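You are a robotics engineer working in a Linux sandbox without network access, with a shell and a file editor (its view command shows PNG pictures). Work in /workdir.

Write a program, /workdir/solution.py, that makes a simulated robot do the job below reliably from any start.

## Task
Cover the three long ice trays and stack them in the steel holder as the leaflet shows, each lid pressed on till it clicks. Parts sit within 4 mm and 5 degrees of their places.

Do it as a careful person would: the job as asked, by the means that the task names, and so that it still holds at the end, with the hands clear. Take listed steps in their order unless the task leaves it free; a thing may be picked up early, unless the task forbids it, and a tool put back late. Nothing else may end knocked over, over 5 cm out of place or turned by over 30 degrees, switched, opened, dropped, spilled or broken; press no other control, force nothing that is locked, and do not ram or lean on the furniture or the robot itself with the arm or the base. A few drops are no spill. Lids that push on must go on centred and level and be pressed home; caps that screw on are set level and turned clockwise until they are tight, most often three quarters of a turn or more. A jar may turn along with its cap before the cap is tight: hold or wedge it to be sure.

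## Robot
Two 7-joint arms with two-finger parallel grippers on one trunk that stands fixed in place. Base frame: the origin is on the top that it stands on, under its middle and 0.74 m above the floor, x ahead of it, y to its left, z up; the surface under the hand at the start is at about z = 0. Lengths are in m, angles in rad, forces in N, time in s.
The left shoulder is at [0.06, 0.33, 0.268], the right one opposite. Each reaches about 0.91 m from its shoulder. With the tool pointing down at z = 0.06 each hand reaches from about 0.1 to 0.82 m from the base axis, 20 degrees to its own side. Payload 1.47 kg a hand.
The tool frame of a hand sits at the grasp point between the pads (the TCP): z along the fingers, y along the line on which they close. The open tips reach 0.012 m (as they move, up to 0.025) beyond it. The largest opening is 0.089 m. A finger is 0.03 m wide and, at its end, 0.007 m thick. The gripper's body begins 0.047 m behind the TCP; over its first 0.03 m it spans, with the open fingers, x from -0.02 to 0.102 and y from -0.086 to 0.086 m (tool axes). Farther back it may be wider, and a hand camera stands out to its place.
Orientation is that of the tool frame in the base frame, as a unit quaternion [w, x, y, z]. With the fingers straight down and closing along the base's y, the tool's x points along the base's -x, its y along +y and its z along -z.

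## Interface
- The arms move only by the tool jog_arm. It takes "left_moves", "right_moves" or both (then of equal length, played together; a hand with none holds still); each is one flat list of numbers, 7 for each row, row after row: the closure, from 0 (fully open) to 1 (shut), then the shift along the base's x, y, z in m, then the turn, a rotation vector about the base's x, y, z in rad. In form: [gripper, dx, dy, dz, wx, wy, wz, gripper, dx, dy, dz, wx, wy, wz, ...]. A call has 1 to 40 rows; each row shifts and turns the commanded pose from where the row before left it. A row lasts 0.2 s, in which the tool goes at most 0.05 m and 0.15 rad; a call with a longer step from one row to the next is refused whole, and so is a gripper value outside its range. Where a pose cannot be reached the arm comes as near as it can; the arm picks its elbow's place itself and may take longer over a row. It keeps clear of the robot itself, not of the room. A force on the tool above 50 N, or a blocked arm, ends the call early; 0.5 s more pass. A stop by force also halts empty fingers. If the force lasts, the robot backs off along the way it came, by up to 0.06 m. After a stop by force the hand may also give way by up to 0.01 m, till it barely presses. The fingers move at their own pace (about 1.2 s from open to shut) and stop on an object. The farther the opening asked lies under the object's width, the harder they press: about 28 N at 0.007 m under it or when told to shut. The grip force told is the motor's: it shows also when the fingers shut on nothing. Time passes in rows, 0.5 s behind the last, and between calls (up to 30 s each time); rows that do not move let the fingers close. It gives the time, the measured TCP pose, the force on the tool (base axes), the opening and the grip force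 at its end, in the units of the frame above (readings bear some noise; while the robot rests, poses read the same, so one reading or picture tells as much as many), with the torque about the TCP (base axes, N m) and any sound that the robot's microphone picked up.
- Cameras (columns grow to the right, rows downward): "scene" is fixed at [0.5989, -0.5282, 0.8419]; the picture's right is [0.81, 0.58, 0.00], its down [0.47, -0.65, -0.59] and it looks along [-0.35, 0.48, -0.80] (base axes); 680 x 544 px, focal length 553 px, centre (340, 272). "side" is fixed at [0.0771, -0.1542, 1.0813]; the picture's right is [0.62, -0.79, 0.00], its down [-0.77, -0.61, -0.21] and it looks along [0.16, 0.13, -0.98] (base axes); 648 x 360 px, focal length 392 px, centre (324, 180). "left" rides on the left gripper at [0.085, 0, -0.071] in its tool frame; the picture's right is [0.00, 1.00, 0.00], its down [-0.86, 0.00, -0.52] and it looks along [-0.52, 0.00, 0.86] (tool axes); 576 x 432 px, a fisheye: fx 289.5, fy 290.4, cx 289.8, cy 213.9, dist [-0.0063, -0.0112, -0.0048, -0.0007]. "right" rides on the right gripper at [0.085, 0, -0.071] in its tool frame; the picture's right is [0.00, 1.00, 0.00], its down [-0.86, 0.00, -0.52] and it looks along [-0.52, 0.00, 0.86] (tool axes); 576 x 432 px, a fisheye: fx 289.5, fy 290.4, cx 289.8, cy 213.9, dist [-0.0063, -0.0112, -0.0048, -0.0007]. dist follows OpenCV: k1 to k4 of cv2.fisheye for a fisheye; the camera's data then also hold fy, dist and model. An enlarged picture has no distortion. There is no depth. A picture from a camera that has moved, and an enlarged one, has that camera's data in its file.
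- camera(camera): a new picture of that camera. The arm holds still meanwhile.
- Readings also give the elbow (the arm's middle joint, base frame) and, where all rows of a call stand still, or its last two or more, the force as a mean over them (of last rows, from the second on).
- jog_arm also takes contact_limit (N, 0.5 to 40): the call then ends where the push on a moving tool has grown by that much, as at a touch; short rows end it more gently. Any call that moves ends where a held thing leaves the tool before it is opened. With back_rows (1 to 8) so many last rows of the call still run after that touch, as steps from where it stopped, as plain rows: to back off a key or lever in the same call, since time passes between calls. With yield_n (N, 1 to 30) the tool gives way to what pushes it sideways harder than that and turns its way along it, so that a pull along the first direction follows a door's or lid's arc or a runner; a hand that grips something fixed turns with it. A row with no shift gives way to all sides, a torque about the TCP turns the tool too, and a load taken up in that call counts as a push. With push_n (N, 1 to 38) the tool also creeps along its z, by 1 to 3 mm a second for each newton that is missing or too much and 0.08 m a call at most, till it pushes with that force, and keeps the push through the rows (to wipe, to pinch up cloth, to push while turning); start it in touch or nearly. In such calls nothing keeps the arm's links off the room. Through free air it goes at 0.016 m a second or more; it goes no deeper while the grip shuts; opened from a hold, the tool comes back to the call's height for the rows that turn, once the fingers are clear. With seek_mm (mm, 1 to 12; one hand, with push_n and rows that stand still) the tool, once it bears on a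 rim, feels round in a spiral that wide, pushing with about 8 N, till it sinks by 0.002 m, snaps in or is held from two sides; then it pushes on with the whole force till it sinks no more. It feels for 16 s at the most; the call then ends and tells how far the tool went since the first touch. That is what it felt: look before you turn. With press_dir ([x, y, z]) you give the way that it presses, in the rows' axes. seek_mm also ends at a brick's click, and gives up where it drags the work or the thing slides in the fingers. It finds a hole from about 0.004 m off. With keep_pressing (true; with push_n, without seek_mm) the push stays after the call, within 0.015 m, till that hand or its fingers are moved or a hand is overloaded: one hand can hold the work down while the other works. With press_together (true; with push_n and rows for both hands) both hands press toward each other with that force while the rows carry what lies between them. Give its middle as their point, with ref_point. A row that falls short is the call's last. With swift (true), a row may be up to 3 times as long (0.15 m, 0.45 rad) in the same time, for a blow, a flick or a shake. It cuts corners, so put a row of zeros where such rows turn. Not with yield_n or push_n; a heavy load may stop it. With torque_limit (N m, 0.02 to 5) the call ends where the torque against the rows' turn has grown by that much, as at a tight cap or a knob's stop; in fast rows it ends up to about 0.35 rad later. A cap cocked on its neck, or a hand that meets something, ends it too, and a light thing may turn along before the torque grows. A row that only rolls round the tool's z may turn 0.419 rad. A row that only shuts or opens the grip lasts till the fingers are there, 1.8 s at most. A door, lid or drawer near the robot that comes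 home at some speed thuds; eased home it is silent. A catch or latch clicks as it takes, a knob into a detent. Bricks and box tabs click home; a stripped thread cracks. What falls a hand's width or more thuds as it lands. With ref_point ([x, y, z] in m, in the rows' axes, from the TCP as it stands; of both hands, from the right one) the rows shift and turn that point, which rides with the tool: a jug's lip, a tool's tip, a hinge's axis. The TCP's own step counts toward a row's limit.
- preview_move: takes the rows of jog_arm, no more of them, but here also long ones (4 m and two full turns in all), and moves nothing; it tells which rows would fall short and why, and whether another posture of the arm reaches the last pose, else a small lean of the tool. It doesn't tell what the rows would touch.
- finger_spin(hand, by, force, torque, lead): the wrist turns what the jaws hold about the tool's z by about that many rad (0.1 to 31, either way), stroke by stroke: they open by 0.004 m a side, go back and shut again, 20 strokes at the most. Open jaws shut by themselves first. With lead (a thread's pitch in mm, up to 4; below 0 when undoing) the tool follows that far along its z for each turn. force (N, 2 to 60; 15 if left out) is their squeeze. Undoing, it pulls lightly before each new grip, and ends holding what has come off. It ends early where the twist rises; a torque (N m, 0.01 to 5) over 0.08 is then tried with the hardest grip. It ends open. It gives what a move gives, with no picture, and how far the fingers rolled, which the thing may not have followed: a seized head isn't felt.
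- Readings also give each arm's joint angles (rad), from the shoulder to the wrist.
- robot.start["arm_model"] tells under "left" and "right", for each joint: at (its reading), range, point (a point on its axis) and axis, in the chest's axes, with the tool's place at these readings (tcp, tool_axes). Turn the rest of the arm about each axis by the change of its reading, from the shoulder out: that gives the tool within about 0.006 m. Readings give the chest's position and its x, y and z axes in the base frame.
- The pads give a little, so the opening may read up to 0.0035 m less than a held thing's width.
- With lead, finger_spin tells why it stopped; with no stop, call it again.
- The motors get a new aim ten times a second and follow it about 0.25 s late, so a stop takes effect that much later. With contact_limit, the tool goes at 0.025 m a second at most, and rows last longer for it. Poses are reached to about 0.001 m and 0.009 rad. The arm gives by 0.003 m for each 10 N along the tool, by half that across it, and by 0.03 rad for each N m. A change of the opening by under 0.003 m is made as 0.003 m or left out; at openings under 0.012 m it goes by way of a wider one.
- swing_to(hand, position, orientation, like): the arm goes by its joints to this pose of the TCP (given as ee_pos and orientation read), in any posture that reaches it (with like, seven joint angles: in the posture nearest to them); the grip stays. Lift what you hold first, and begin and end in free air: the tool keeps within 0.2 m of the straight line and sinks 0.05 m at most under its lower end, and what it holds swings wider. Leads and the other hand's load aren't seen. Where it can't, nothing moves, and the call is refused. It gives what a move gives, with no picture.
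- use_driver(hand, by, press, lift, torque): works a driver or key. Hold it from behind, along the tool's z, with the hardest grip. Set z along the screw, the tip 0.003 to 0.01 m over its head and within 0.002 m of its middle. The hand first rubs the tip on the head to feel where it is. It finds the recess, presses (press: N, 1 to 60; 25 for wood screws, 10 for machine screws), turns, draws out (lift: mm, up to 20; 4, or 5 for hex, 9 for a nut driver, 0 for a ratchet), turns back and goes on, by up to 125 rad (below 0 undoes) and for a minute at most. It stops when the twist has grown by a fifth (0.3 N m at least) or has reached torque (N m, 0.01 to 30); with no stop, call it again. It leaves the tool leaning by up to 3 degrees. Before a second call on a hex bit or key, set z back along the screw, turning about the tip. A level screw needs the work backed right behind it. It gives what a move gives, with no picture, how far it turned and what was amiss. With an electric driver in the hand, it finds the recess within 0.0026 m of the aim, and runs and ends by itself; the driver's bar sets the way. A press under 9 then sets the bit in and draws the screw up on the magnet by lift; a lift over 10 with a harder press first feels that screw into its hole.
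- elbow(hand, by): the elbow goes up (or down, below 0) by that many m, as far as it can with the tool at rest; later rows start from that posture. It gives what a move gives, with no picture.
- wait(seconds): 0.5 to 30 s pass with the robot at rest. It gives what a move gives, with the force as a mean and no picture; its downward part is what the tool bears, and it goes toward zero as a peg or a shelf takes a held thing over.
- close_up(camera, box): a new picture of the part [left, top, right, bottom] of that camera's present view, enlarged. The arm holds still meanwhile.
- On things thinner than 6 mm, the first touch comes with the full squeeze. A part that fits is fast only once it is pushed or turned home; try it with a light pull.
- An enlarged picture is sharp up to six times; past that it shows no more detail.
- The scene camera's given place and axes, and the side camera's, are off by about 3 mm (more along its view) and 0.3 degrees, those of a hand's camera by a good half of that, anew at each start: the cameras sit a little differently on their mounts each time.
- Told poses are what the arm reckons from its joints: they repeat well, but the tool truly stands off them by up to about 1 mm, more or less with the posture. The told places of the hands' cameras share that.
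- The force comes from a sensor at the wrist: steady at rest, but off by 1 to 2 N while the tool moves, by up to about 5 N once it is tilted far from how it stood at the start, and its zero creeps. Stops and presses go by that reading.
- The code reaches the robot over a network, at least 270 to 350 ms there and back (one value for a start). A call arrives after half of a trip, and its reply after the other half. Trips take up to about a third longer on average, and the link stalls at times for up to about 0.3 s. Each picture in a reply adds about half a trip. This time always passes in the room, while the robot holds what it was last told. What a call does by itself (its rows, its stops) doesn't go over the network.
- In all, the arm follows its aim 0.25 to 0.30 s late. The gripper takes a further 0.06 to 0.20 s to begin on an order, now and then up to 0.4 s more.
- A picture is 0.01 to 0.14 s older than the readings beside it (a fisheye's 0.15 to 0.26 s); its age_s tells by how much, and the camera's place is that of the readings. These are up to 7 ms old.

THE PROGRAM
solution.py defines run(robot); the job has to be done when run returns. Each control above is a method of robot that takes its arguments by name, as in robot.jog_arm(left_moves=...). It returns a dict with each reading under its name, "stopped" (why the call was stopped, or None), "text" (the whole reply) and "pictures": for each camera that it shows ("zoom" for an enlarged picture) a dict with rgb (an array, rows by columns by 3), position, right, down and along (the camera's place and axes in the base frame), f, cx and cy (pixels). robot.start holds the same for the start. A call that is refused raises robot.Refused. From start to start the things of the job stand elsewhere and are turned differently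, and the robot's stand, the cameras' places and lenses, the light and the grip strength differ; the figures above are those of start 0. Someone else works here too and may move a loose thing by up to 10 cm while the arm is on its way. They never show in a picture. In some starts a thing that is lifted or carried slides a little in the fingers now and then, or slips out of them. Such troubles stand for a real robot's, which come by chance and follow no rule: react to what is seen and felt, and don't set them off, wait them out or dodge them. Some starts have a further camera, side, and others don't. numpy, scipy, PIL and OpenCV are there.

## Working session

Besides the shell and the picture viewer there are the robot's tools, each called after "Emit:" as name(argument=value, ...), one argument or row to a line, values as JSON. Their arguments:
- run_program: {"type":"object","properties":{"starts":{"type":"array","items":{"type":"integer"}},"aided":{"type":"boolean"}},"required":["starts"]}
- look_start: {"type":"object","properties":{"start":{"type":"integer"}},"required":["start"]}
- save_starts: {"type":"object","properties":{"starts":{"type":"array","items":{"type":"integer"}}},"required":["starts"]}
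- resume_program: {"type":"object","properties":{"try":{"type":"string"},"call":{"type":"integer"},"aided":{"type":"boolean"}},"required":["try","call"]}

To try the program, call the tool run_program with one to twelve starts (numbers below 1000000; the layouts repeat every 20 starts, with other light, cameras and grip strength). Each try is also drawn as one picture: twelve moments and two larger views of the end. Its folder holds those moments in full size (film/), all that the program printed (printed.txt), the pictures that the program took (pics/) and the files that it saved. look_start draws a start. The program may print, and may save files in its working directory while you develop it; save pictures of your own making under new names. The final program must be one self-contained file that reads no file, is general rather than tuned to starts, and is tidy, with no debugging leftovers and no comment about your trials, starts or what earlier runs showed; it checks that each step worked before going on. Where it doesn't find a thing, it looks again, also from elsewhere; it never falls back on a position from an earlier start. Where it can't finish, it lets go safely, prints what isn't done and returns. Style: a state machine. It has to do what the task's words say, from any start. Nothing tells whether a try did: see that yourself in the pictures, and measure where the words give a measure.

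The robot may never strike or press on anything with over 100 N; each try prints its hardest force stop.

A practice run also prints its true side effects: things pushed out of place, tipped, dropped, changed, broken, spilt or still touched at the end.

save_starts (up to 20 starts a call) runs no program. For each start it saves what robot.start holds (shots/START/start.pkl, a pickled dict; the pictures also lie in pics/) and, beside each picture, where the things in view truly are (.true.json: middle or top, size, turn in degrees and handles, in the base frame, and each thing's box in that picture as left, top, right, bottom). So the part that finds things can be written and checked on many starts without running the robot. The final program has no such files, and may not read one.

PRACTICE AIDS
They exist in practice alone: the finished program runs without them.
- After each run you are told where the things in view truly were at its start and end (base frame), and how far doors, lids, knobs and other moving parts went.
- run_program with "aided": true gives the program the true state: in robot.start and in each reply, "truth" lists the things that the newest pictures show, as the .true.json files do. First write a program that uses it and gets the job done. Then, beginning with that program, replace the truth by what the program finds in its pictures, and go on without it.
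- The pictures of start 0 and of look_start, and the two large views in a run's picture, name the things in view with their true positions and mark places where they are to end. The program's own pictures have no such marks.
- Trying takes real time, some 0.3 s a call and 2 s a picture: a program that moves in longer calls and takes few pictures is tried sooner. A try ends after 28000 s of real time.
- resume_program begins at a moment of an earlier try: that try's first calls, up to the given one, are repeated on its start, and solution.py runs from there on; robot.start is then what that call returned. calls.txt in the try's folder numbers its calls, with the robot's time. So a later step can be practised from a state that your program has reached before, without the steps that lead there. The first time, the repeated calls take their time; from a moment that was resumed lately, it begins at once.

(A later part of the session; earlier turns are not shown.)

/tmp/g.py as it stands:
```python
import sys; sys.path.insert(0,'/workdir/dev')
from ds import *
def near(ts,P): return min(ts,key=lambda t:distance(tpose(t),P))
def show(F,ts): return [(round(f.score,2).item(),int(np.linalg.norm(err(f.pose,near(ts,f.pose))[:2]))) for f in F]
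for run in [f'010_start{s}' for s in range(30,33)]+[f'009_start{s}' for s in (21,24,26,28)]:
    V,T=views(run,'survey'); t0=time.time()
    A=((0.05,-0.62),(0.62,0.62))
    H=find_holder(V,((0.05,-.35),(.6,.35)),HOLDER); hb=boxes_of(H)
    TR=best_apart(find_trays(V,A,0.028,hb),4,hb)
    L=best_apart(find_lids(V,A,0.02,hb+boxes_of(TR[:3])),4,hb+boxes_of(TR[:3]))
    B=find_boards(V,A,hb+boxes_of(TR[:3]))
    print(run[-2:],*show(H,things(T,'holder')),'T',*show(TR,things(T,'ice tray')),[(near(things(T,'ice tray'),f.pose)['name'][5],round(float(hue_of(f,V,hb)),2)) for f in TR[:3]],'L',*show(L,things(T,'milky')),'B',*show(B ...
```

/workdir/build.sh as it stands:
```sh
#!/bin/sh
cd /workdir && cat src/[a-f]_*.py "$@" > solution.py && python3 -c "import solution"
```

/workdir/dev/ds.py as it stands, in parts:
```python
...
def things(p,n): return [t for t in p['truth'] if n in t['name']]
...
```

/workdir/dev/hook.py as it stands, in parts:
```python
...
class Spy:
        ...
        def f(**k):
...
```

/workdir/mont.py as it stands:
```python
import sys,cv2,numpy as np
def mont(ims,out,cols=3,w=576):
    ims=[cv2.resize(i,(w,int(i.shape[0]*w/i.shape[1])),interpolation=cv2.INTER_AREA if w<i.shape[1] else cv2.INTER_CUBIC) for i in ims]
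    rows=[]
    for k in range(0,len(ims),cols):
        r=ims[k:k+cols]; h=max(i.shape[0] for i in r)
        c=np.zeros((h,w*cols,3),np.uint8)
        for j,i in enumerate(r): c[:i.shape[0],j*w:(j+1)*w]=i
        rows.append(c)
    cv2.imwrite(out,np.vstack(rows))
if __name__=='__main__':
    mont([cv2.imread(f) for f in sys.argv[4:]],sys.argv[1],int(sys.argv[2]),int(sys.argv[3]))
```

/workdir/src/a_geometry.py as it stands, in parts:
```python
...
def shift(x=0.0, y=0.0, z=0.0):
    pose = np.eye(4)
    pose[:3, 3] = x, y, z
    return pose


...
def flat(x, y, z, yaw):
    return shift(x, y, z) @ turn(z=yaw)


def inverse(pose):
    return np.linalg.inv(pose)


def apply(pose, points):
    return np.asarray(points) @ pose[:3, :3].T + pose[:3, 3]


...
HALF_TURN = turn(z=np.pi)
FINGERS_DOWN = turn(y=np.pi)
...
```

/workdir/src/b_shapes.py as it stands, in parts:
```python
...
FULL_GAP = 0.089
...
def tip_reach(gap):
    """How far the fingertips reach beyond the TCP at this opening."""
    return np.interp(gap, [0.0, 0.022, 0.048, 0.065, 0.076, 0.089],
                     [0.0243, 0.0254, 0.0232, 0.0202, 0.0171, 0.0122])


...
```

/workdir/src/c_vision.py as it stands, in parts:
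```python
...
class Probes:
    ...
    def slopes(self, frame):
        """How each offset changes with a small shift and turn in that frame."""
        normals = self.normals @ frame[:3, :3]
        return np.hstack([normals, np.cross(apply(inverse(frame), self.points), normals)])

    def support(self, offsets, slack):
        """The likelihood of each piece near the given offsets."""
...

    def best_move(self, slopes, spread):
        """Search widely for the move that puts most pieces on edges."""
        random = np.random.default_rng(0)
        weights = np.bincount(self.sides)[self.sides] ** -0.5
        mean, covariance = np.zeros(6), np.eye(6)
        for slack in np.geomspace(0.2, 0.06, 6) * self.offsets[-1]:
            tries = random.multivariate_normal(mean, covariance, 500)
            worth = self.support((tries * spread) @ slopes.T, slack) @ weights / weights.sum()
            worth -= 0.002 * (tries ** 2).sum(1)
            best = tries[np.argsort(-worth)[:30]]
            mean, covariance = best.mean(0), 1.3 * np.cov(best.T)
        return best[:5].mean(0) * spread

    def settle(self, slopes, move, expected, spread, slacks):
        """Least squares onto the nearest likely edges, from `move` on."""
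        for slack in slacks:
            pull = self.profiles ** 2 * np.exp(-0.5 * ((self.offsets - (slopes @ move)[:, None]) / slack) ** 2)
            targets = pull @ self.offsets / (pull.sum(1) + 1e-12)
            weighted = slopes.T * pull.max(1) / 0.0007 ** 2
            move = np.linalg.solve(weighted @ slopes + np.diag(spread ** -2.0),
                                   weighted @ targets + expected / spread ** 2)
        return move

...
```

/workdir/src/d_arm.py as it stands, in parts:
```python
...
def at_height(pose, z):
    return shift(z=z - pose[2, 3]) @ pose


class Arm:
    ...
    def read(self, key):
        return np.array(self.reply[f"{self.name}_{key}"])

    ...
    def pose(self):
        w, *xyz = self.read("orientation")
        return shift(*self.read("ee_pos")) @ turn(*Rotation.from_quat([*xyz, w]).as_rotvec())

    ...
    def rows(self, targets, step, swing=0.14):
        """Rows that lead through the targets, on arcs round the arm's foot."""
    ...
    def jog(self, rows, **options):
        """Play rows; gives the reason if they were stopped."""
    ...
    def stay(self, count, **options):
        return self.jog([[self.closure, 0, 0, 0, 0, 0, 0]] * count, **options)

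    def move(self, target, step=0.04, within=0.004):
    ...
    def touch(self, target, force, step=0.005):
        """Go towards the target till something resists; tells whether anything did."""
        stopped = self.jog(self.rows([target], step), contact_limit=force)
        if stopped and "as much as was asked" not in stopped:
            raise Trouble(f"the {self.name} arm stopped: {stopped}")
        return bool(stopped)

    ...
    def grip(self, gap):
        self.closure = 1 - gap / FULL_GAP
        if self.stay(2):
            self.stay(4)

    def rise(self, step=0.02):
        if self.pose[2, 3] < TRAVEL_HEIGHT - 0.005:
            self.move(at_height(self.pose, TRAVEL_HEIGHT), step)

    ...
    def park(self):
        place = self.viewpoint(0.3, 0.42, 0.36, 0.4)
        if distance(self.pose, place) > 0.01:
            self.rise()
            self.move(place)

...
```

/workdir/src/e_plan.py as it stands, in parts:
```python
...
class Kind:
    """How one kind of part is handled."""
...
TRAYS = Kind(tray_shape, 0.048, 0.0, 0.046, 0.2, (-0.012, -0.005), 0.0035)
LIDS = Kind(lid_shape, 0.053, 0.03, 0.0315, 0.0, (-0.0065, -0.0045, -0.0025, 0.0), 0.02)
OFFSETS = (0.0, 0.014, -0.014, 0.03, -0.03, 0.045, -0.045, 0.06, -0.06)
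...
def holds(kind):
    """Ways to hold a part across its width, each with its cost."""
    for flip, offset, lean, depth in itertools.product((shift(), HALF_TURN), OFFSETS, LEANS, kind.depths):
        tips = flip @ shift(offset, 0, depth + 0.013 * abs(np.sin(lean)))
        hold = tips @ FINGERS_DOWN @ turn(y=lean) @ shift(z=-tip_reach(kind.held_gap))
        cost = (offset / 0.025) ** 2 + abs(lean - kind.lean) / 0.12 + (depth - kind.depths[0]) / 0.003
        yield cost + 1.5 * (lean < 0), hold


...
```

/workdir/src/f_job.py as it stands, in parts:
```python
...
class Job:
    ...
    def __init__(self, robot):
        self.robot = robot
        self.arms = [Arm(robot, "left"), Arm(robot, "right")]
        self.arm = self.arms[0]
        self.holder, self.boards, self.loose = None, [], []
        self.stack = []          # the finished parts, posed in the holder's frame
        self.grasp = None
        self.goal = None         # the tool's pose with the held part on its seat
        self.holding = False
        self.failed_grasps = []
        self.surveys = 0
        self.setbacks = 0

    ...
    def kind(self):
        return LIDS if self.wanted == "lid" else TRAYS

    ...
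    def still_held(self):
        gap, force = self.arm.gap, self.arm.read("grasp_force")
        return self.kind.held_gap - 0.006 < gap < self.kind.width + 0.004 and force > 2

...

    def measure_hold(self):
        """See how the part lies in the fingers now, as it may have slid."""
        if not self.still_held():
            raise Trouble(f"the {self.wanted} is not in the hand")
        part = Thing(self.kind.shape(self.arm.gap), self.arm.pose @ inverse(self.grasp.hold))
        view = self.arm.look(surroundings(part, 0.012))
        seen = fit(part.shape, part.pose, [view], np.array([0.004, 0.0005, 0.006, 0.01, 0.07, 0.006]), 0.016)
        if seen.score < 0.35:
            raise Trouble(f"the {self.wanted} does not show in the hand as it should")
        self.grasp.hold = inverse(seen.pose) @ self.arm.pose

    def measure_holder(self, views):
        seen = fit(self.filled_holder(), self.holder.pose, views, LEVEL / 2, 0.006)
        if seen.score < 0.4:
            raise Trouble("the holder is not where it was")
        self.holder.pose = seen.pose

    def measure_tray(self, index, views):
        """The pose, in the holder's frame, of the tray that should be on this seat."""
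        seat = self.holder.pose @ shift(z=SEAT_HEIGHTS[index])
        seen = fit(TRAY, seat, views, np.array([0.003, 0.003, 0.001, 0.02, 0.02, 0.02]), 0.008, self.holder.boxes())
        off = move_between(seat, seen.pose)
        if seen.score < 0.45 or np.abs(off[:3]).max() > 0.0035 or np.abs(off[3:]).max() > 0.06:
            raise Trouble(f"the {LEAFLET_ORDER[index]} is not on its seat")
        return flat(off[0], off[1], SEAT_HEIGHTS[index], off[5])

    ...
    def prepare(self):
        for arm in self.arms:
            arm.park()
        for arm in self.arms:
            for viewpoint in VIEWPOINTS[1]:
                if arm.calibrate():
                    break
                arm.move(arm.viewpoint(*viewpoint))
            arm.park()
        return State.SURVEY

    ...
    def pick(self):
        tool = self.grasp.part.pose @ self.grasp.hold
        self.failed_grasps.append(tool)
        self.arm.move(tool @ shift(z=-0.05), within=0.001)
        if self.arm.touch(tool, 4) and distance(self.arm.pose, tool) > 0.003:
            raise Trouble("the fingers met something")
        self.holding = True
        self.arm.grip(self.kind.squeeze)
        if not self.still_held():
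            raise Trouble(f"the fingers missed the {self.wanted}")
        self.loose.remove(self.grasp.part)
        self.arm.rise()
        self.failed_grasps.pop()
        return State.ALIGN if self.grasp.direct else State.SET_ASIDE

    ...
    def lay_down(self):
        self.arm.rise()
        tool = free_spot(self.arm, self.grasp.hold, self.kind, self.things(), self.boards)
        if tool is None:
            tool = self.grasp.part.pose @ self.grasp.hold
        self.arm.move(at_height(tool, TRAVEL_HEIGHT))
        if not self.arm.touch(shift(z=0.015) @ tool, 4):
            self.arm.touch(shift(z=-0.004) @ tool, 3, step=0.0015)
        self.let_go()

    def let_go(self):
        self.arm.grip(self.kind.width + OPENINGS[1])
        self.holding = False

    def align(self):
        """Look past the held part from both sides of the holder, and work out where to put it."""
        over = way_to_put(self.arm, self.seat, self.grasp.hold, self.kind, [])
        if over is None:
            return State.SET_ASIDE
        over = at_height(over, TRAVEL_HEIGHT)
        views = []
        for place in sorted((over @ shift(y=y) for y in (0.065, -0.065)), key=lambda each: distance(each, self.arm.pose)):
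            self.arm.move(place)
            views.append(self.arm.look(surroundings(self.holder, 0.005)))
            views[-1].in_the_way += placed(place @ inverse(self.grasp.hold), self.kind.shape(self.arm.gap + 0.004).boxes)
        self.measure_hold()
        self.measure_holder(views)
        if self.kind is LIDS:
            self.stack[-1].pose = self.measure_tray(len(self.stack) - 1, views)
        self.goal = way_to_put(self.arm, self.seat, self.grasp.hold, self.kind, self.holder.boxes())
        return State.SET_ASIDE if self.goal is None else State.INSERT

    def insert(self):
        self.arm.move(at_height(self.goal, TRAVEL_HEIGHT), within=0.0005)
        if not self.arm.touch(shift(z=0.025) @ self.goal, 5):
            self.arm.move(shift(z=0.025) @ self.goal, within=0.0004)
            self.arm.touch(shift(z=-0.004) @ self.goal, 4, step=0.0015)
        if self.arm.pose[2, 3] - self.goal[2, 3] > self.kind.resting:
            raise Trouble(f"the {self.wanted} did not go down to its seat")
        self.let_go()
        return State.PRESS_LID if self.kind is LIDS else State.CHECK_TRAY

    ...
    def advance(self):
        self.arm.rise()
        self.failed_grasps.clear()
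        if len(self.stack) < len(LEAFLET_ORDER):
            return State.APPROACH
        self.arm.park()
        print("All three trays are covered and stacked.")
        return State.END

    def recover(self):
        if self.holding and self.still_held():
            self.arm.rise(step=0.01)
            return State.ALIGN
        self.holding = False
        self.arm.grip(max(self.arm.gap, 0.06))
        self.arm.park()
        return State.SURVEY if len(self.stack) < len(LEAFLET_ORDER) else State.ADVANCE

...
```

Emit:
run_program(
  starts=[0],
  aided=true,
)

```text
start 0: the program ran to its end; ended at 155 s after 115 calls; force stops 0; side effects: stack lid2 is still touched; picture: runs/012_start0/film.png
truly, at the start (base frame, m): steel freezer holder middle [0.349, 0.049, 0.065], turned 84.0 degrees; long black ice tray middle [0.333, 0.313, 0.028], turned -94.0 degrees; long red ice tray middle [0.415, 0.307, 0.028], turned -94.0 degrees; long teal ice tray middle [0.25, 0.318, 0.028], turned -94.0 degrees; long milky lid middle [0.224, -0.212, 0.015], turned 92.0 degrees; long milky lid middle [0.353, -0.271, 0.022], turned -79.0 degrees; long milky lid middle [0.435, -0.256, 0.022], turned -79.0 degrees; blue tray board middle [0.333, 0.313, 0.006], turned -94.0 degrees; blue lid board middle [0.353, -0.271, 0.008], turned -79.0 degrees; ice tray leaflet middle [0.62, 0.007, 0.133], turned -89.0 degrees
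truly, at the end (base frame, m): steel freezer holder middle [0.349, 0.049, 0.065], turned 84.0 degrees; long black ice tray middle [0.35, 0.048, 0.028], turned -96.0 degrees; long red ice tray middle [0.415, 0.307, 0.028], turned -94.0 degrees; long teal ice tray middle [0.25, 0.318, 0.028], turned -94.0 degrees; long milky lid middle [0.224, -0.213, 0.015], turned 92.0 degrees; long milky lid middle [0.353, -0.272, 0.182], turned -79.0 degrees; long milky lid middle [0.435, -0.256, 0.022], turned -79.0 degrees; blue lid board middle [0.353, -0.271, 0.008], turned -79.0 degrees; blue tray board middle [0.333, 0.313, 0.006], turned -94.0 degrees; ice tray leaflet middle [0.62, 0.007, 0.133], turned -89.0 degrees
```

```bash
cd /workdir && grep preview runs/012_start0/printed.txt | head -4; tail -5 runs/012_start0/calls.txt | cut -c1-200; grep -c . runs/012_start0/calls.txt
```

```text
     preview 10 right hand would fall short: row 9, 10 (row 9: the arm would meet the other arm; short by 0.027 m and 0.017 rad; no clear posture reaches the last pose from here; it does with the tool turned by [0.524, -0.052, 0.0] rad about the base axes)
     preview 10 right hand would fall short: row 9, 10 (row 9: the arm would meet the other arm; short by 0.055 m and 0.052 rad; no clear posture reaches the last pose from here; it does with the tool turned by [0.332, -0.401, 0.0] rad about the base axes)
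     preview 10 right hand would fall short: row 9, 10 (row 9: the arm would meet the other arm; short by 0.029 m and 0.017 rad; no clear posture reaches the last pose from here; it does with the tool turned by [0.524, -0.052, 0.0] rad about the base axes)
     preview 11 right hand would fall short: row 10, 11 (row 10: the arm would meet the other arm; short by 0.056 m and 0.052 rad; no clear posture reaches the last pose from here; it does with the tool turned by [0.332, -0.401, 0.0] rad about the base axes)
111 144.1 s close_up
112 146.1 s jog_arm
113 149.0 s jog_arm
114 151.6 s jog_arm
115 154.4 s jog_arm
115
```

```bash
cd /workdir && sed -n 110,125p runs/011_start0/calls.txt | tr '\n' ';'; cat > /tmp/a.py <<'E'
import sys; sys.path.insert(0,'/workdir/dev')
from ds import *
P=pickle.load(open('runs/011_start0/pics.pkl','rb'))
Q=[p for p in P if p['hand']=='right' and 120<p['call']<180]
print([(p['call'],p['gap']) for p in Q])
for p in (Q[0],Q[-1]):
    print([apply(inverse(p['tool']),t['centre'])*1000 for t in things(p,'milky') if t['centre'][2]>0.05])
mont([cv2.imdecode(p['rgb'],1)[...,::-1] for p in (Q[2],Q[-2],Q[-1])],'/tmp/m.png',3,500)
E
python3 /tmp/a.py
```

```text
110 140.3 s close_up;111 141.6 s jog_arm;112 142.7 s jog_arm;113 145.7 s jog_arm;114 148.4 s jog_arm;115 151.1 s jog_arm;116 151.4 s preview_move;117 152.5 s jog_arm;118 159.6 s jog_arm;119 161.7 s jog_arm;120 164.0 s jog_arm;121 166.0 s jog_arm;122 168.4 s jog_arm;123 170.6 s jog_arm;124 171.0 s preview_move;125 172.4 s jog_arm;[(151, 0.07), (152, 0.07), (153, 0.07), (154, 0.07), (157, 0.07), (158, 0.07), (159, 0.07), (160, 0.07), (163, 0.07), (164, 0.07), (165, 0.07), (166, 0.07), (169, 0.07), (170, 0.07), (171, 0.07), (172, 0.07), (178, 0.0732)]
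[array([-0.27,  0.03, 14.67])]
[array([-0.09, -0.06, 12.5 ])]
```

View /tmp/m.png

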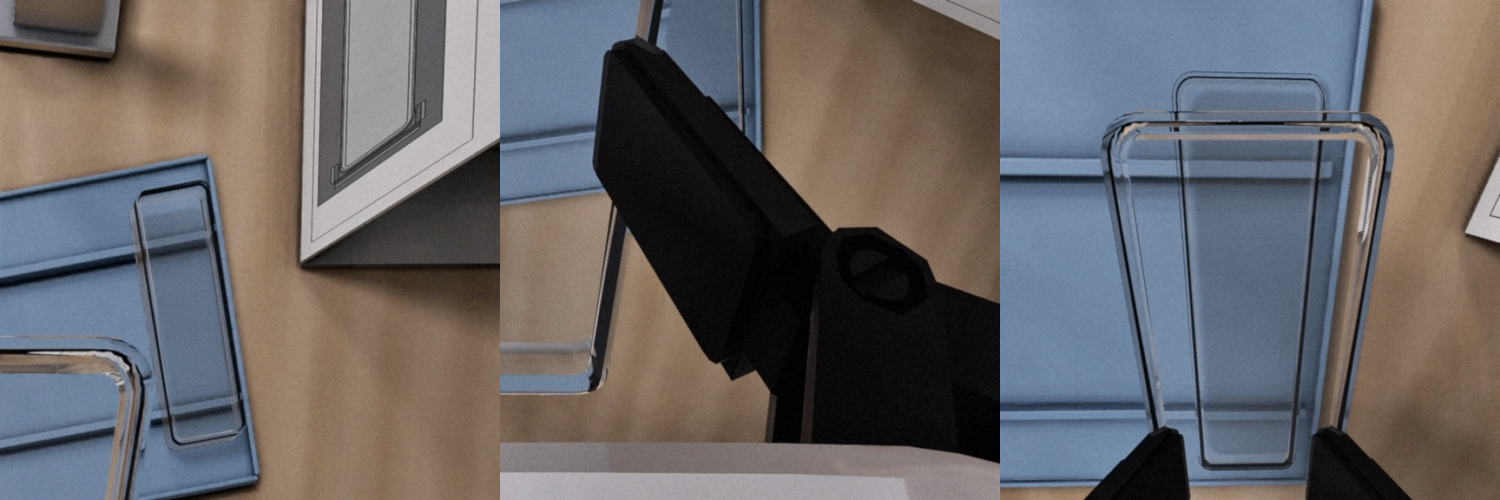

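```bash
cd /workdir && cat > dev/x1.py <<'E'

def run(robot):
    a=Arm(robot,'right'); a.closure=1-0.03/FULL_GAP; ims=[]
    def rep(w):
        r=robot.camera(camera='right'); ims.append(r['pictures']['right']['rgb'][:,140:440,::-1])
        print(w,a.pose[:3,3].round(4),a.gap,a.read('grasp_force'),a.read('ft_force'),[(t['centre'],t['yaw'],t['tilt']) for t in r['truth'] if 'milky' in t['name']])
    rep('start')
    for g in (0.04,0.05,0.058,0.067): a.grip(g); rep(g)
    a.move(shift(z=0.04)@a.pose,0.01); rep('up')
    cv2.imwrite('x.png',np.hstack(ims))
E
./build.sh dev/x1.py
```

```text
(no output)
```

Emit:
resume_program(
  try="011_start0",
  call=119,
  aided=true,
)

```text
start 0: the program ran to its end; ended at 176 s after 12 calls; force stops 1, the hardest at 87 N; side effects: none; picture: runs/013_start0/film.png
truly, at the start (base frame, m): steel freezer holder middle [0.349, 0.049, 0.065], turned 84.0 degrees; long black ice tray middle [0.333, 0.313, 0.028], turned -94.0 degrees; long red ice tray middle [0.415, 0.307, 0.028], turned -94.0 degrees; long teal ice tray middle [0.25, 0.318, 0.028], turned -94.0 degrees; long milky lid middle [0.224, -0.212, 0.015], turned 92.0 degrees; long milky lid middle [0.353, -0.271, 0.022], turned -79.0 degrees; long milky lid middle [0.435, -0.256, 0.022], turned -79.0 degrees; blue tray board middle [0.333, 0.313, 0.006], turned -94.0 degrees; blue lid board middle [0.353, -0.271, 0.008], turned -79.0 degrees; ice tray leaflet middle [0.62, 0.007, 0.133], turned -89.0 degrees
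truly, at the end (base frame, m): steel freezer holder middle [0.349, 0.049, 0.065], turned 84.0 degrees; long black ice tray middle [0.35, 0.048, 0.028], turned -96.0 degrees; long red ice tray middle [0.415, 0.307, 0.028], turned -94.0 degrees; long teal ice tray middle [0.25, 0.318, 0.028], turned -94.0 degrees; long milky lid middle [0.223, -0.213, 0.015], turned 92.0 degrees; long milky lid middle [0.338, -0.278, 0.022], turned -81.0 degrees; long milky lid middle [0.435, -0.256, 0.022], turned -79.0 degrees; blue lid board middle [0.353, -0.271, 0.008], turned -79.0 degrees; blue tray board middle [0.333, 0.313, 0.006], turned -94.0 degrees; ice tray leaflet middle [0.62, 0.007, 0.133], turned -89.0 degrees
start [ 0.3434 -0.2769  0.0458] 0.032 6.3 [-0.3 -0.6  0.2] [([0.224, -0.213, 0.015], 92.0, 14), ([0.343, -0.277, 0.021], -80.0, 0), ([0.435, -0.256, 0.021], -79.0, 0)]
0.04 [ 0.346  -0.276   0.0488] 0.0396 0.0 [0.3 0.  4.2] [([0.224, -0.213, 0.014], 92.0, 13), ([0.344, -0.276, 0.02], -79.0, 0), ([0.435, -0.256, 0.021], -79.0, 0)]
0.05 [ 0.3466 -0.2759  0.0494] 0.0496 0.0 [0.6 0.1 1.9] [([0.224, -0.213, 0.014], 92.0, 14), ([0.34, -0.278, 0.021], -81.0, 0), ([0.435, -0.256, 0.021], -79.0, 0)]
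0.058 [ 0.3466 -0.2758  0.0497] 0.058 0.1 [0.  0.3 1.3] [([0.223, -0.213, 0.015], 92.0, 14), ([0.338, -0.278, 0.022], -81.0, 0), ([0.435, -0.256, 0.022], -79.0, 0)]
0.067 [ 0.346  -0.2763  0.0491] 0.0668 0.1 [-0.3  0.   0. ] [([0.223, -0.213, 0.015], 92.0, 14), ([0.338, -0.278, 0.022], -81.0, 0), ([0.435, -0.256, 0.022], -79.0, 0)]
up [ 0.344  -0.2762  0.0874] 0.0668 0.1 [0. 0. 0.] [([0.223, -0.213, 0.015], 92.0, 14), ([0.338, -0.278, 0.022], -81.0, 0), ([0.435, -0.256, 0.022], -79.0, 0)]
```

```bash
cd /workdir && cat > dev/x2.py <<'E'

def run(robot):
    a=Arm(robot,'right'); Arm(robot,'left').park()
    def lid(near):
        t=min([t for t in a.reply['truth'] if 'milky' in t['name']],key=lambda t:np.linalg.norm(t['centre']-near[:3,3]))
        T=flat(*t['centre'],np.radians(t['yaw']))
        return (T if T[:3,1]@a.pose[:3,1]>0 else T@HALF_TURN),t['tilt']
    def st():
        T,ti=lid(a.pose); return f"gap {a.gap} {a.read('grasp_force')}N rel {(apply(inverse(a.pose),T[:3,3])*1000).round()} t{ti} Fz {a.read('ft_force')[2]} {(a.reply['stopped'] or '')[18:70]}"
    def go(T,s=0.02): a.jog(a.rows([T],s))
    a.grip(0.074); robot.camera(camera='right'); a.stay(1); home=a.pose@shift(z=0.09)
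    for depth in (-0.0105,-0.004):
        for g in (0.048,0.045,0.043,0.041,0.038):
            T,_=lid(home); G=at_height(T,0.0215+depth+tip_reach(g))@FINGERS_DOWN
            go(shift(z=0.03)@G); go(G,0.01); go(G); a.closure=1-g/FULL_GAP; a.stay(3); print(depth,g,'\n  grip',st())
            go(shift(z=0.08)@G); go(shift(y=0.05,z=0.08)@G,0.045); go(shift(z=0.08)@G,0.045); print('  up  ',st())
            a.jog(a.rows([shift(z=0.002)@G],0.005),contact_limit=3); a.closure=1-0.074/FULL_GAP; a.stay(2); print('  open',st())
            a.grip(0.074); go(shift(z=0.05)@G); print('  away',st())
E
./build.sh dev/x2.py
```

```text
(no output)
```

Emit:
resume_program(
  try="011_start27",
  call=109,
  aided=true,
)

```text
start 27: the program ran to its end; ended at 327 s after 113 calls; force stops 0; side effects: none; picture: runs/014_start27/film.png
truly, at the start (base frame, m): steel freezer holder middle [0.319, 0.085, 0.065], turned -138.0 degrees; long black ice tray middle [0.373, 0.396, 0.028], turned -91.0 degrees; long red ice tray middle [0.456, 0.395, 0.028], turned -91.0 degrees; long teal ice tray middle [0.29, 0.397, 0.028], turned -91.0 degrees; long milky lid middle [0.233, -0.249, 0.022], turned -82.0 degrees; long milky lid middle [0.315, -0.237, 0.022], turned -82.0 degrees; long milky lid middle [0.431, -0.285, 0.016], turned 94.0 degrees; ice tray leaflet middle [0.615, 0.038, 0.133], turned -89.0 degrees; blue lid board middle [0.315, -0.237, 0.008], turned -82.0 degrees; blue tray board middle [0.373, 0.396, 0.006], turned -91.0 degrees
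truly, at the end (base frame, m): steel freezer holder middle [0.319, 0.085, 0.065], turned -138.0 degrees; long black ice tray middle [0.319, 0.084, 0.028], turned -137.0 degrees; long red ice tray middle [0.456, 0.395, 0.028], turned -91.0 degrees; long teal ice tray middle [0.29, 0.397, 0.028], turned -91.0 degrees; long milky lid middle [0.233, -0.249, 0.022], turned -82.0 degrees; long milky lid middle [0.311, -0.238, 0.022], turned -83.0 degrees; long milky lid middle [0.432, -0.285, 0.016], turned 93.0 degrees; blue lid board middle [0.315, -0.237, 0.008], turned -82.0 degrees; blue tray board middle [0.373, 0.396, 0.006], turned -91.0 degrees; ice tray leaflet middle [0.615, 0.038, 0.133], turned -89.0 degrees
-0.0105 0.048 
  grip gap 0.0484 1.2N rel [ 1. -0. 12.] t0 Fz 0.7 
  up   gap 0.0479 0.0N rel [ 1. -1. 92.] t0 Fz 0.2 
  open gap 0.0739 0.0N rel [ 1. -1. 28.] t0 Fz 0.0 
  away gap 0.0739 0.0N rel [ 1. -0. 62.] t0 Fz 0.0 
-0.0105 0.045 
  grip gap 0.0451 0.7N rel [ 0.  0. 12.] t0 Fz 0.8 
  up   gap 0.0451 0.8N rel [ 0.  0. 14.] t0 Fz -0.7 
  open gap 0.0739 0.0N rel [-0.  0. 14.] t0 Fz -0.2 
  away gap 0.0739 0.1N rel [-0.  0. 62.] t0 Fz -0.4 
-0.0105 0.043 
  grip gap 0.044 1.3N rel [ 0. -1. 13.] t0 Fz 1.3 
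  up   gap 0.0437 0.7N rel [ 1.  0. 14.] t0 Fz 0.1 
  open gap 0.0736 0.1N rel [ 1. -0. 15.] t0 Fz -0.2 
  away gap 0.0736 0.1N rel [ 0.  1. 63.] t0 Fz -0.2 
-0.0105 0.041 
  grip gap 0.0412 1.8N rel [-1. -0. 14.] t0 Fz 2.4 
  up   gap 0.0412 1.4N rel [-1.  0. 14.] t0 Fz -0.6 
  open gap 0.0739 0.1N rel [-0. -0. 16.] t0 Fz 0.4 
  away gap 0.0739 0.0N rel [-0. -1. 62.] t0 Fz 0.1 
-0.0105 0.038 
  grip gap 0.0392 2.3N rel [-1. -0. 14.] t0 Fz 3.1 
  up   gap 0.0389 1.8N rel [-0.  1. 15.] t1 Fz -0.3 
  open gap 0.0736 0.0N rel [-1. -0. 15.] t0 Fz 0.0 
  away gap 0.0736 0.1N rel [-1. -0. 63.] t0 Fz 0.3 
-0.004 0.048 
  grip gap 0.0484 1.1N rel [-1.  0. 18.] t0 Fz 0.8 
  up   gap 0.0476 0.1N rel [ 1.  1. 98.] t0 Fz 0.1 
  open gap 0.0736 0.0N rel [-0.  3. 27.] t0 Fz 0.0 
  away gap 0.0736 0.0N rel [ 1.  3. 68.] t0 Fz -0.4 
-0.004 0.045 
  grip gap 0.0451 1.3N rel [-1. -0. 19.] t0 Fz 0.8 
  up   gap 0.0448 0.1N rel [ 0. -2. 99.] t0 Fz -0.1 
  open gap 0.0739 0.1N rel [-2. -9. 27.] t0 Fz -0.4 
  away gap 0.0739 0.1N rel [ -1. -10.  69.] t0 Fz -0.2 
-0.004 0.043 
  grip gap 0.0437 1.8N rel [-0. -0. 19.] t0 Fz 1.2 
  up   gap 0.0431 0.9N rel [-0.  0. 26.] t1 Fz -0.2 
  open gap 0.0745 0.0N rel [-1.  0. 27.] t0 Fz 0.1 
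  away gap 0.0745 0.0N rel [-0.  2. 70.] t0 Fz 0.1 
-0.004 0.041 
  grip gap 0.0417 1.9N rel [-0.  0. 20.] t0 Fz 2.2 
  up   gap 0.0417 1.4N rel [-0.  0. 21.] t0 Fz -0.5 
  open gap 0.0736 0.1N rel [ 0. -0. 22.] t0 Fz 0.0 
  away gap 0.0736 0.0N rel [ 1.  0. 70.] t0 Fz 0.1 
-0.004 0.038 
  grip gap 0.0384 2.1N rel [-1. -0. 21.] t0 Fz 2.5 
  up   gap 0.0384 2.1N rel [-1.  0. 22.] t0 Fz -0.4 
  open gap 0.0739 0.0N rel [-0. -0. 21.] t0 Fz 0.0 
  away gap 0.0739 0.1N rel [-1.  1. 70.] t0 Fz 0.0
```

```bash
cd /workdir && python3 - <<'E'
s=open('dev/x2.py').read()
s=s[:s.index('    for depth in')]+'''    H=flat(0.319,0.0845,0.0465,np.radians(-137)); near=home
    for depth,g in ((-0.0105,0.040),(-0.0065,0.040),(-0.003,0.040),(0.0,0.040),(-0.0105,0.036),(-0.003,0.036)):
        T,_=lid(near); G=shift(z=depth+tip_reach(g))@T@shift(0.014)@FINGERS_DOWN
        go(shift(z=0.03)@G); go(G,0.01); go(G); a.closure=1-g/FULL_GAP; a.stay(3); print(depth,g,'\\n  grip',st())
        go(at_height(G,0.2)); print('  up  ',st())
        S=min((H@f@shift(0.014,0,depth+tip_reach(g))@FINGERS_DOWN for f in (shift(),HALF_TURN)),key=a.strain)
        go(at_height(S,0.2),0.04); go(at_height(S,0.2)); go(shift(z=0.036)@S,0.005); was=a.gap; print('  36  ',st())
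        for h in range(34,2,-2):
            go(shift(z=h/1000)@S)
            if abs(a.gap-was)>0.002 or a.reply['stopped'] or a.read('ft_force')[2]>2: print('  ',h,st(),lid(H)[0][2,3])
            was=a.gap
            if a.read('ft_force')[2]>4: break
        a.grip(0.074); go(shift(z=0.04)@S); print('  away',st(),lid(H)[0][:3,3]); near=H
'''
open('dev/x3.py','w').write(s)
E
./build.sh dev/x3.py
```

```text
(no output)
```

Emit:
resume_program(
  try="011_start27",
  call=109,
  aided=true,
)

```text
start 27: the program ran to its end; ended at 351 s after 157 calls; force stops 0; side effects: none; picture: runs/015_start27/film.png
truly, at the start (base frame, m): steel freezer holder middle [0.319, 0.085, 0.065], turned -138.0 degrees; long black ice tray middle [0.373, 0.396, 0.028], turned -91.0 degrees; long red ice tray middle [0.456, 0.395, 0.028], turned -91.0 degrees; long teal ice tray middle [0.29, 0.397, 0.028], turned -91.0 degrees; long milky lid middle [0.233, -0.249, 0.022], turned -82.0 degrees; long milky lid middle [0.315, -0.237, 0.022], turned -82.0 degrees; long milky lid middle [0.431, -0.285, 0.016], turned 94.0 degrees; ice tray leaflet middle [0.615, 0.038, 0.133], turned -89.0 degrees; blue lid board middle [0.315, -0.237, 0.008], turned -82.0 degrees; blue tray board middle [0.373, 0.396, 0.006], turned -91.0 degrees
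truly, at the end (base frame, m): steel freezer holder middle [0.319, 0.084, 0.065], turned -137.0 degrees; long black ice tray middle [0.319, 0.083, 0.028], turned -137.0 degrees; long red ice tray middle [0.456, 0.395, 0.028], turned -91.0 degrees; long teal ice tray middle [0.29, 0.397, 0.028], turned -91.0 degrees; long milky lid middle [0.233, -0.249, 0.022], turned -82.0 degrees; long milky lid middle [0.319, 0.083, 0.048], turned -137.0 degrees; long milky lid middle [0.431, -0.285, 0.016], turned 94.0 degrees; blue tray board middle [0.373, 0.396, 0.006], turned -91.0 degrees; ice tray leaflet middle [0.615, 0.038, 0.133], turned -89.0 degrees; blue lid board middle [0.315, -0.237, 0.008], turned -82.0 degrees
-0.0105 0.04 
  grip gap 0.0409 1.5N rel [14. -0. 14.] t0 Fz 2.1 
  up   gap 0.0403 1.3N rel [14. -0. 14.] t0 Fz -0.6 
  36   gap 0.0403 1.1N rel [14.  1. 18.] t1 Fz -0.4 
   26 gap 0.0484 15.1N rel [14.  0. 17.] t1 Fz -0.1  0.069
   24 gap 0.0532 27.9N rel [15.  1. 16.] t1 Fz 0.1  0.067
   8 gap 0.0532 27.9N rel [14.  1. 16.] t1 Fz 4.9  0.053
  away gap 0.0736 0.0N rel [13. -0. 50.] t0 Fz 0.0  [0.319 0.084 0.048]
-0.0065 0.04 
  grip gap 0.0532 27.9N rel [14.  0. 18.] t0 Fz 0.6 
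  up   gap 0.0532 27.8N rel [13.  0. 19.] t0 Fz -0.8 
  36   gap 0.0532 28.1N rel [13.  1. 18.] t0 Fz -0.3 
  away gap 0.0736 0.0N rel [13.  1. 56.] t0 Fz 0.2  [0.319 0.084 0.048]
-0.003 0.04 
  grip gap 0.0535 28.0N rel [14.  0. 21.] t0 Fz -0.1 
  up   gap 0.0535 28.3N rel [15.  1. 22.] t0 Fz -0.7 
  36   gap 0.0535 28.2N rel [15.  0. 21.] t0 Fz -0.5 
  away gap 0.0736 0.0N rel [13.  2. 60.] t0 Fz 0.0  [0.32  0.083 0.048]
0.0 0.04 
  grip gap 0.0535 27.8N rel [14.  0. 24.] t0 Fz 0.9 
  up   gap 0.0535 27.8N rel [14.  0. 24.] t0 Fz -0.6 
  36   gap 0.0535 27.8N rel [14.  0. 25.] t1 Fz 0.0 
   32 gap 0.0535 28.1N rel [14.  1. 24.] t0 Fz 3.6  0.079
   30 gap 0.0535 28.0N rel [14.  0. 24.] t0 Fz 3.4  0.076
   28 gap 0.0535 28.0N rel [15.  0. 25.] t0 Fz 3.6  0.074
   26 gap 0.0535 27.9N rel [15.  0. 25.] t0 Fz 2.3  0.072
   6 gap 0.0532 28.4N rel [14.  1. 24.] t0 Fz 2.9  0.053
   4 gap 0.0532 28.3N rel [14.  1. 25.] t1 Fz 8.4  0.052
  away gap 0.0739 0.0N rel [13.  1. 58.] t0 Fz 0.0  [0.319 0.083 0.048]
-0.0105 0.036 
  grip gap 0.0535 28.2N rel [14.  0. 14.] t0 Fz 0.1 
  up   gap 0.0532 27.9N rel [14.  1. 14.] t0 Fz -1.2 
  36   gap 0.0532 28.1N rel [13.  1. 14.] t0 Fz -0.3 
   4 gap 0.0532 27.8N rel [14.  1. 14.] t0 Fz 3.1  0.052
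  away gap 0.0736 0.0N rel [13.  2. 50.] t0 Fz -0.3  [0.319 0.083 0.048]
-0.003 0.036 
  grip gap 0.0535 28.4N rel [13.  0. 21.] t0 Fz 0.2 
  up   gap 0.0535 27.9N rel [14.  1. 21.] t0 Fz -0.6 
  36   gap 0.0535 27.8N rel [14.  1. 22.] t0 Fz -0.6 
   6 gap 0.0535 27.5N rel [14.  1. 22.] t0 Fz 3.0  0.053
   4 gap 0.0535 28.3N rel [14.  1. 21.] t0 Fz 8.1  0.053
  away gap 0.0736 0.0N rel [14.  1. 56.] t0 Fz -0.3  [0.319 0.083 0.048]
```

```bash
cd /workdir && python3 - <<'E'
s=open('src/c_vision.py').read()
a=s.index('    def best_move'); b=s.index('    def settle')
s=s[:a]+'''    def best_move(self, slopes, spread):
        """Search widely for the move that puts most pieces on edges."""
        weights = np.bincount(self.sides)[self.sides] ** -0.5

        def ranked(moves, slack):
            worth = self.support(moves @ slopes.T, slack) @ weights / weights.sum()
            return moves[np.argsort(0.002 * ((moves / spread) ** 2).sum(1) - worth)]

        random, slack = np.random.default_rng(0), 0.12 * self.offsets[-1]
        moves = ranked(random.normal(size=(1500, 6)) * spread, slack)[:30]
        moves = ranked(np.tile(moves, (30, 1)) + 0.3 * random.normal(size=(900, 6)) * spread, slack)
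        slacks = np.geomspace(slack, 0.0006, 4)
        return ranked(np.array([self.settle(slopes, move, 0, spread, slacks) for move in moves[:30:3]]), 0.0005)[0]

'''+s[b:]
open('src/c_vision.py','w').write(s)
s=open('src/e_plan.py').read()
s=s.replace("Kind(lid_shape, 0.053, 0.03, 0.0315, 0.0, (-0.0065, -0.0045, -0.0025, 0.0), 0.02)","Kind(lid_shape, 0.053, 0.038, 0.0385, 0.0, (-0.011, -0.009, -0.007, -0.005, -0.003, -0.001), 0.02)")
s=s.replace("(depth - kind.depths[0]) / 0.003","(depth - kind.depths[0]) / 0.002")
open('src/e_plan.py','w').write(s)
s=open('src/f_job.py').read()
s=s.replace('''        for arm in self.arms:
            if arm is not self.arm:
                arm.park()
''','').replace('''        self.arm.rise()
        self.failed_grasps.clear()''','''        self.arm.park()
        self.failed_grasps.clear()''').replace('''        self.arm.park()
        print("All''','''        print("All''').replace("force > 2","force > 0.6")
a=s.index('    def measure_hold'); b=s.index('    def measure_holder')
s=s[:a]+s[a:b].replace('self.grasp.hold','self.hold')+s[b:]
a=s.index('    def align'); b=s.index('    def insert')
s=s[:a]+s[a:b].replace('self.grasp.hold','self.hold')+s[b:]
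s=s.replace("        self.holding = False\n        self.failed","        self.hold = None         # the tool's pose in the frame of the part that it holds\n        self.failed").replace("self.holding = True","self.hold = self.grasp.hold").replace("self.holding = False","self.hold = None").replace("if self.holding and","if self.hold is not None and")
s=s.replace("self.arm.touch(shift(z=-0.004) @ tool, 3, step=0.0015)\n        self.let_go()","self.arm.touch(shift(z=-0.001) @ tool, 6, step=0.0015)\n        self.let_go()")
open('src/f_job.py','w').write(s)
E
sed -i 's/sh=TRAY if not lid else/sh=(tray_shape(p["gap"]) if kind in("held","over") else TRAY) if not lid else/' /tmp/h.py; python3 /tmp/h.py | grep -v "H over"; sed -i "s/(21,24,26,28)/(21,)/" /tmp/g.py; python3 /tmp/g.py; ./build.sh dev/hook.py
```

```text
H holder m 15 mean [-0.44 -0.58  0.06 -0.08  0.  ] sd [1.87 1.68 0.17 0.46 0.  ] max [6.08 4.6  0.4  0.91 0.  ] score [0.49 0.53 0.62] false [0.17 0.3  0.3 ]
H holder t 23 mean [-0.08 -0.01 -0.08  0.18  0.  ] sd [0.43 0.8  0.09 0.34 0.  ] max [0.87 2.57 0.23 0.65 0.  ] score [0.4  0.42 0.44] false [0.13 0.37 0.45]
H placed m 15 mean [ 0.22  0.03 -0.22 -0.07  0.  ] sd [1.81 0.59 0.21 0.27 0.  ] max [3.27 1.51 0.6  0.4  0.  ] score [0.66 0.7  0.77] false [0.14 0.25 0.44]
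H placed t 23 mean [-0.04 -0.11 -0.3   0.05  0.  ] sd [0.95 0.54 0.25 0.34 0.  ] max [2.38 0.99 0.76 0.53 0.  ] score [0.51 0.57 0.81] false [0.15 0.33 0.38]
held lid 15 mean [ 0.31  0.01 -0.72 -0.08  0.52] sd [0.45 0.52 0.56 0.18 0.48] max [1.04 1.26 1.44 0.41 1.32] score [0.41 0.42 0.8 ] false [0.26 0.48 0.69]
held tray 23 mean [-0.13  0.03 -0.14  0.13  0.23] sd [0.45 0.33 0.45 0.31 0.46] max [1.09 0.64 0.9  0.8  0.81] score [0.81 0.88 0.92] false [0.19 0.43 0.89]
look lid 18 mean [ 1.    0.28 -0.49 -0.08  1.16] sd [0.8  0.84 0.47 0.32 0.5 ] max [2.13 1.65 1.36 0.88 2.16] score [0.33 0.46 0.58] false [0.21 0.49 0.57]
look tray 30 mean [-0.17 -0.01 -0.17  0.05  0.45] sd [0.58 0.47 0.34 0.37 0.29] max [1.25 1.15 0.95 0.56 1.21] score [0.44 0.81 0.88] false [0.31 0.62 0.66]
over lid 15 mean [ 0.54 -0.05 -1.11  0.01  0.49] sd [3.08 0.6  0.69 0.11 0.79] max [8.87 1.15 2.35 0.23 1.91] score [0.52 0.62 0.77] false [0.13 0.26 0.29]
over tray 23 mean [ 0.01  0.16 -0.22  0.13  0.32] sd [0.54 0.5  0.56 0.23 0.39] max [1.19 0.94 1.29 0.54 0.79] score [0.87 0.88 0.93] false [0.14 0.41 0.83]
placed lid 15 mean [-0.45 -0.12 -0.26  0.05  1.21] sd [4.18 0.64 0.71 0.24 0.59] max [7.3  1.87 1.56 0.63 2.21] score [0.54 0.59 0.73] false [0.28 0.58 0.84]
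placed tray 23 mean [ 0.22 -0.12 -0.23  0.01  0.99] sd [0.59 0.67 0.52 0.27 0.41] max [1.53 1.22 1.25 0.51 1.69] score [0.79 0.8  0.84] false [0.28 0.63 0.69]
pre lid 18 mean [ 0.31 -0.01 -1.6   0.09  1.  ] sd [0.45 0.54 0.58 0.24 0.59] max [1.36 1.3  2.61 0.42 2.61] score [0.58 0.69 0.77] false [0.24 0.5  0.76]
pre tray 30 mean [ 0.08 -0.18 -0.14  0.05  0.7 ] sd [0.57 0.45 0.46 0.37 0.45] max [1.23 1.1  1.02 0.56 1.71] score [0.71 0.85 0.91] false [0.28 0.64 0.91]
30 (0.66, 0) T (0.72, 1) (0.66, 1) (0.66, 1) [('r', 1.23), ('b', -0.05), ('t', -0.98)] L (0.84, 1) (0.72, 1) (0.61, 0) (0.38, 95) B (0.81, 1) (0.79, 0) 14
31 (0.68, 0) T (0.76, 1) (0.63, 1) (0.62, 1) [('r', 1.27), ('t', -1.03), ('b', -0.06)] L (0.92, 0) (0.72, 0) (0.7, 0) B (0.84, 1) (0.67, 4) 14
32 (0.62, 0) T (0.82, 1) (0.67, 1) (0.58, 0) [('r', 1.27), ('b', -0.12), ('t', -1.09)] L (0.87, 1) (0.83, 0) (0.74, 0) (0.39, 117) B (0.8, 1) (0.77, 1) 13
21 (0.76, 0) T (0.72, 0) (0.67, 0) (0.62, 1) [('r', 1.21), ('b', -0.06), ('t', -0.75)] L (0.84, 0) (0.47, 0) (0.45, 96) (0.36, 29) B (0.87, 2) (0.83, 4) 5
```

```bash
cd /workdir && python3 - <<'E'
s=open('src/f_job.py').read()
s=s.replace("if seen.score < 0.45 or np.abs(off[:3]).max() > 0.0035 or np.abs(off[3:]).max() > 0.06:","if seen.score < 0.5 or (np.abs(off) > (0.005, 0.005, 0.0035, 0.06, 0.06, 0.06)).any():")
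open('src/f_job.py','w').write(s)
E
./build.sh dev/hook.py; cat > dev/sum.sh <<'E'
#!/bin/sh
for d in /workdir/runs/$1_start*; do echo "== $(basename $d) $(grep RESULT $d/printed.txt)"; grep -n -E "^[a-z_]+: |Traceback|Error|passed its|set_aside|Not done" $d/printed.txt | cut -c1-170 | head -${2:-8}; done
E
chmod +x dev/sum.sh
```

```text
(no output)
```

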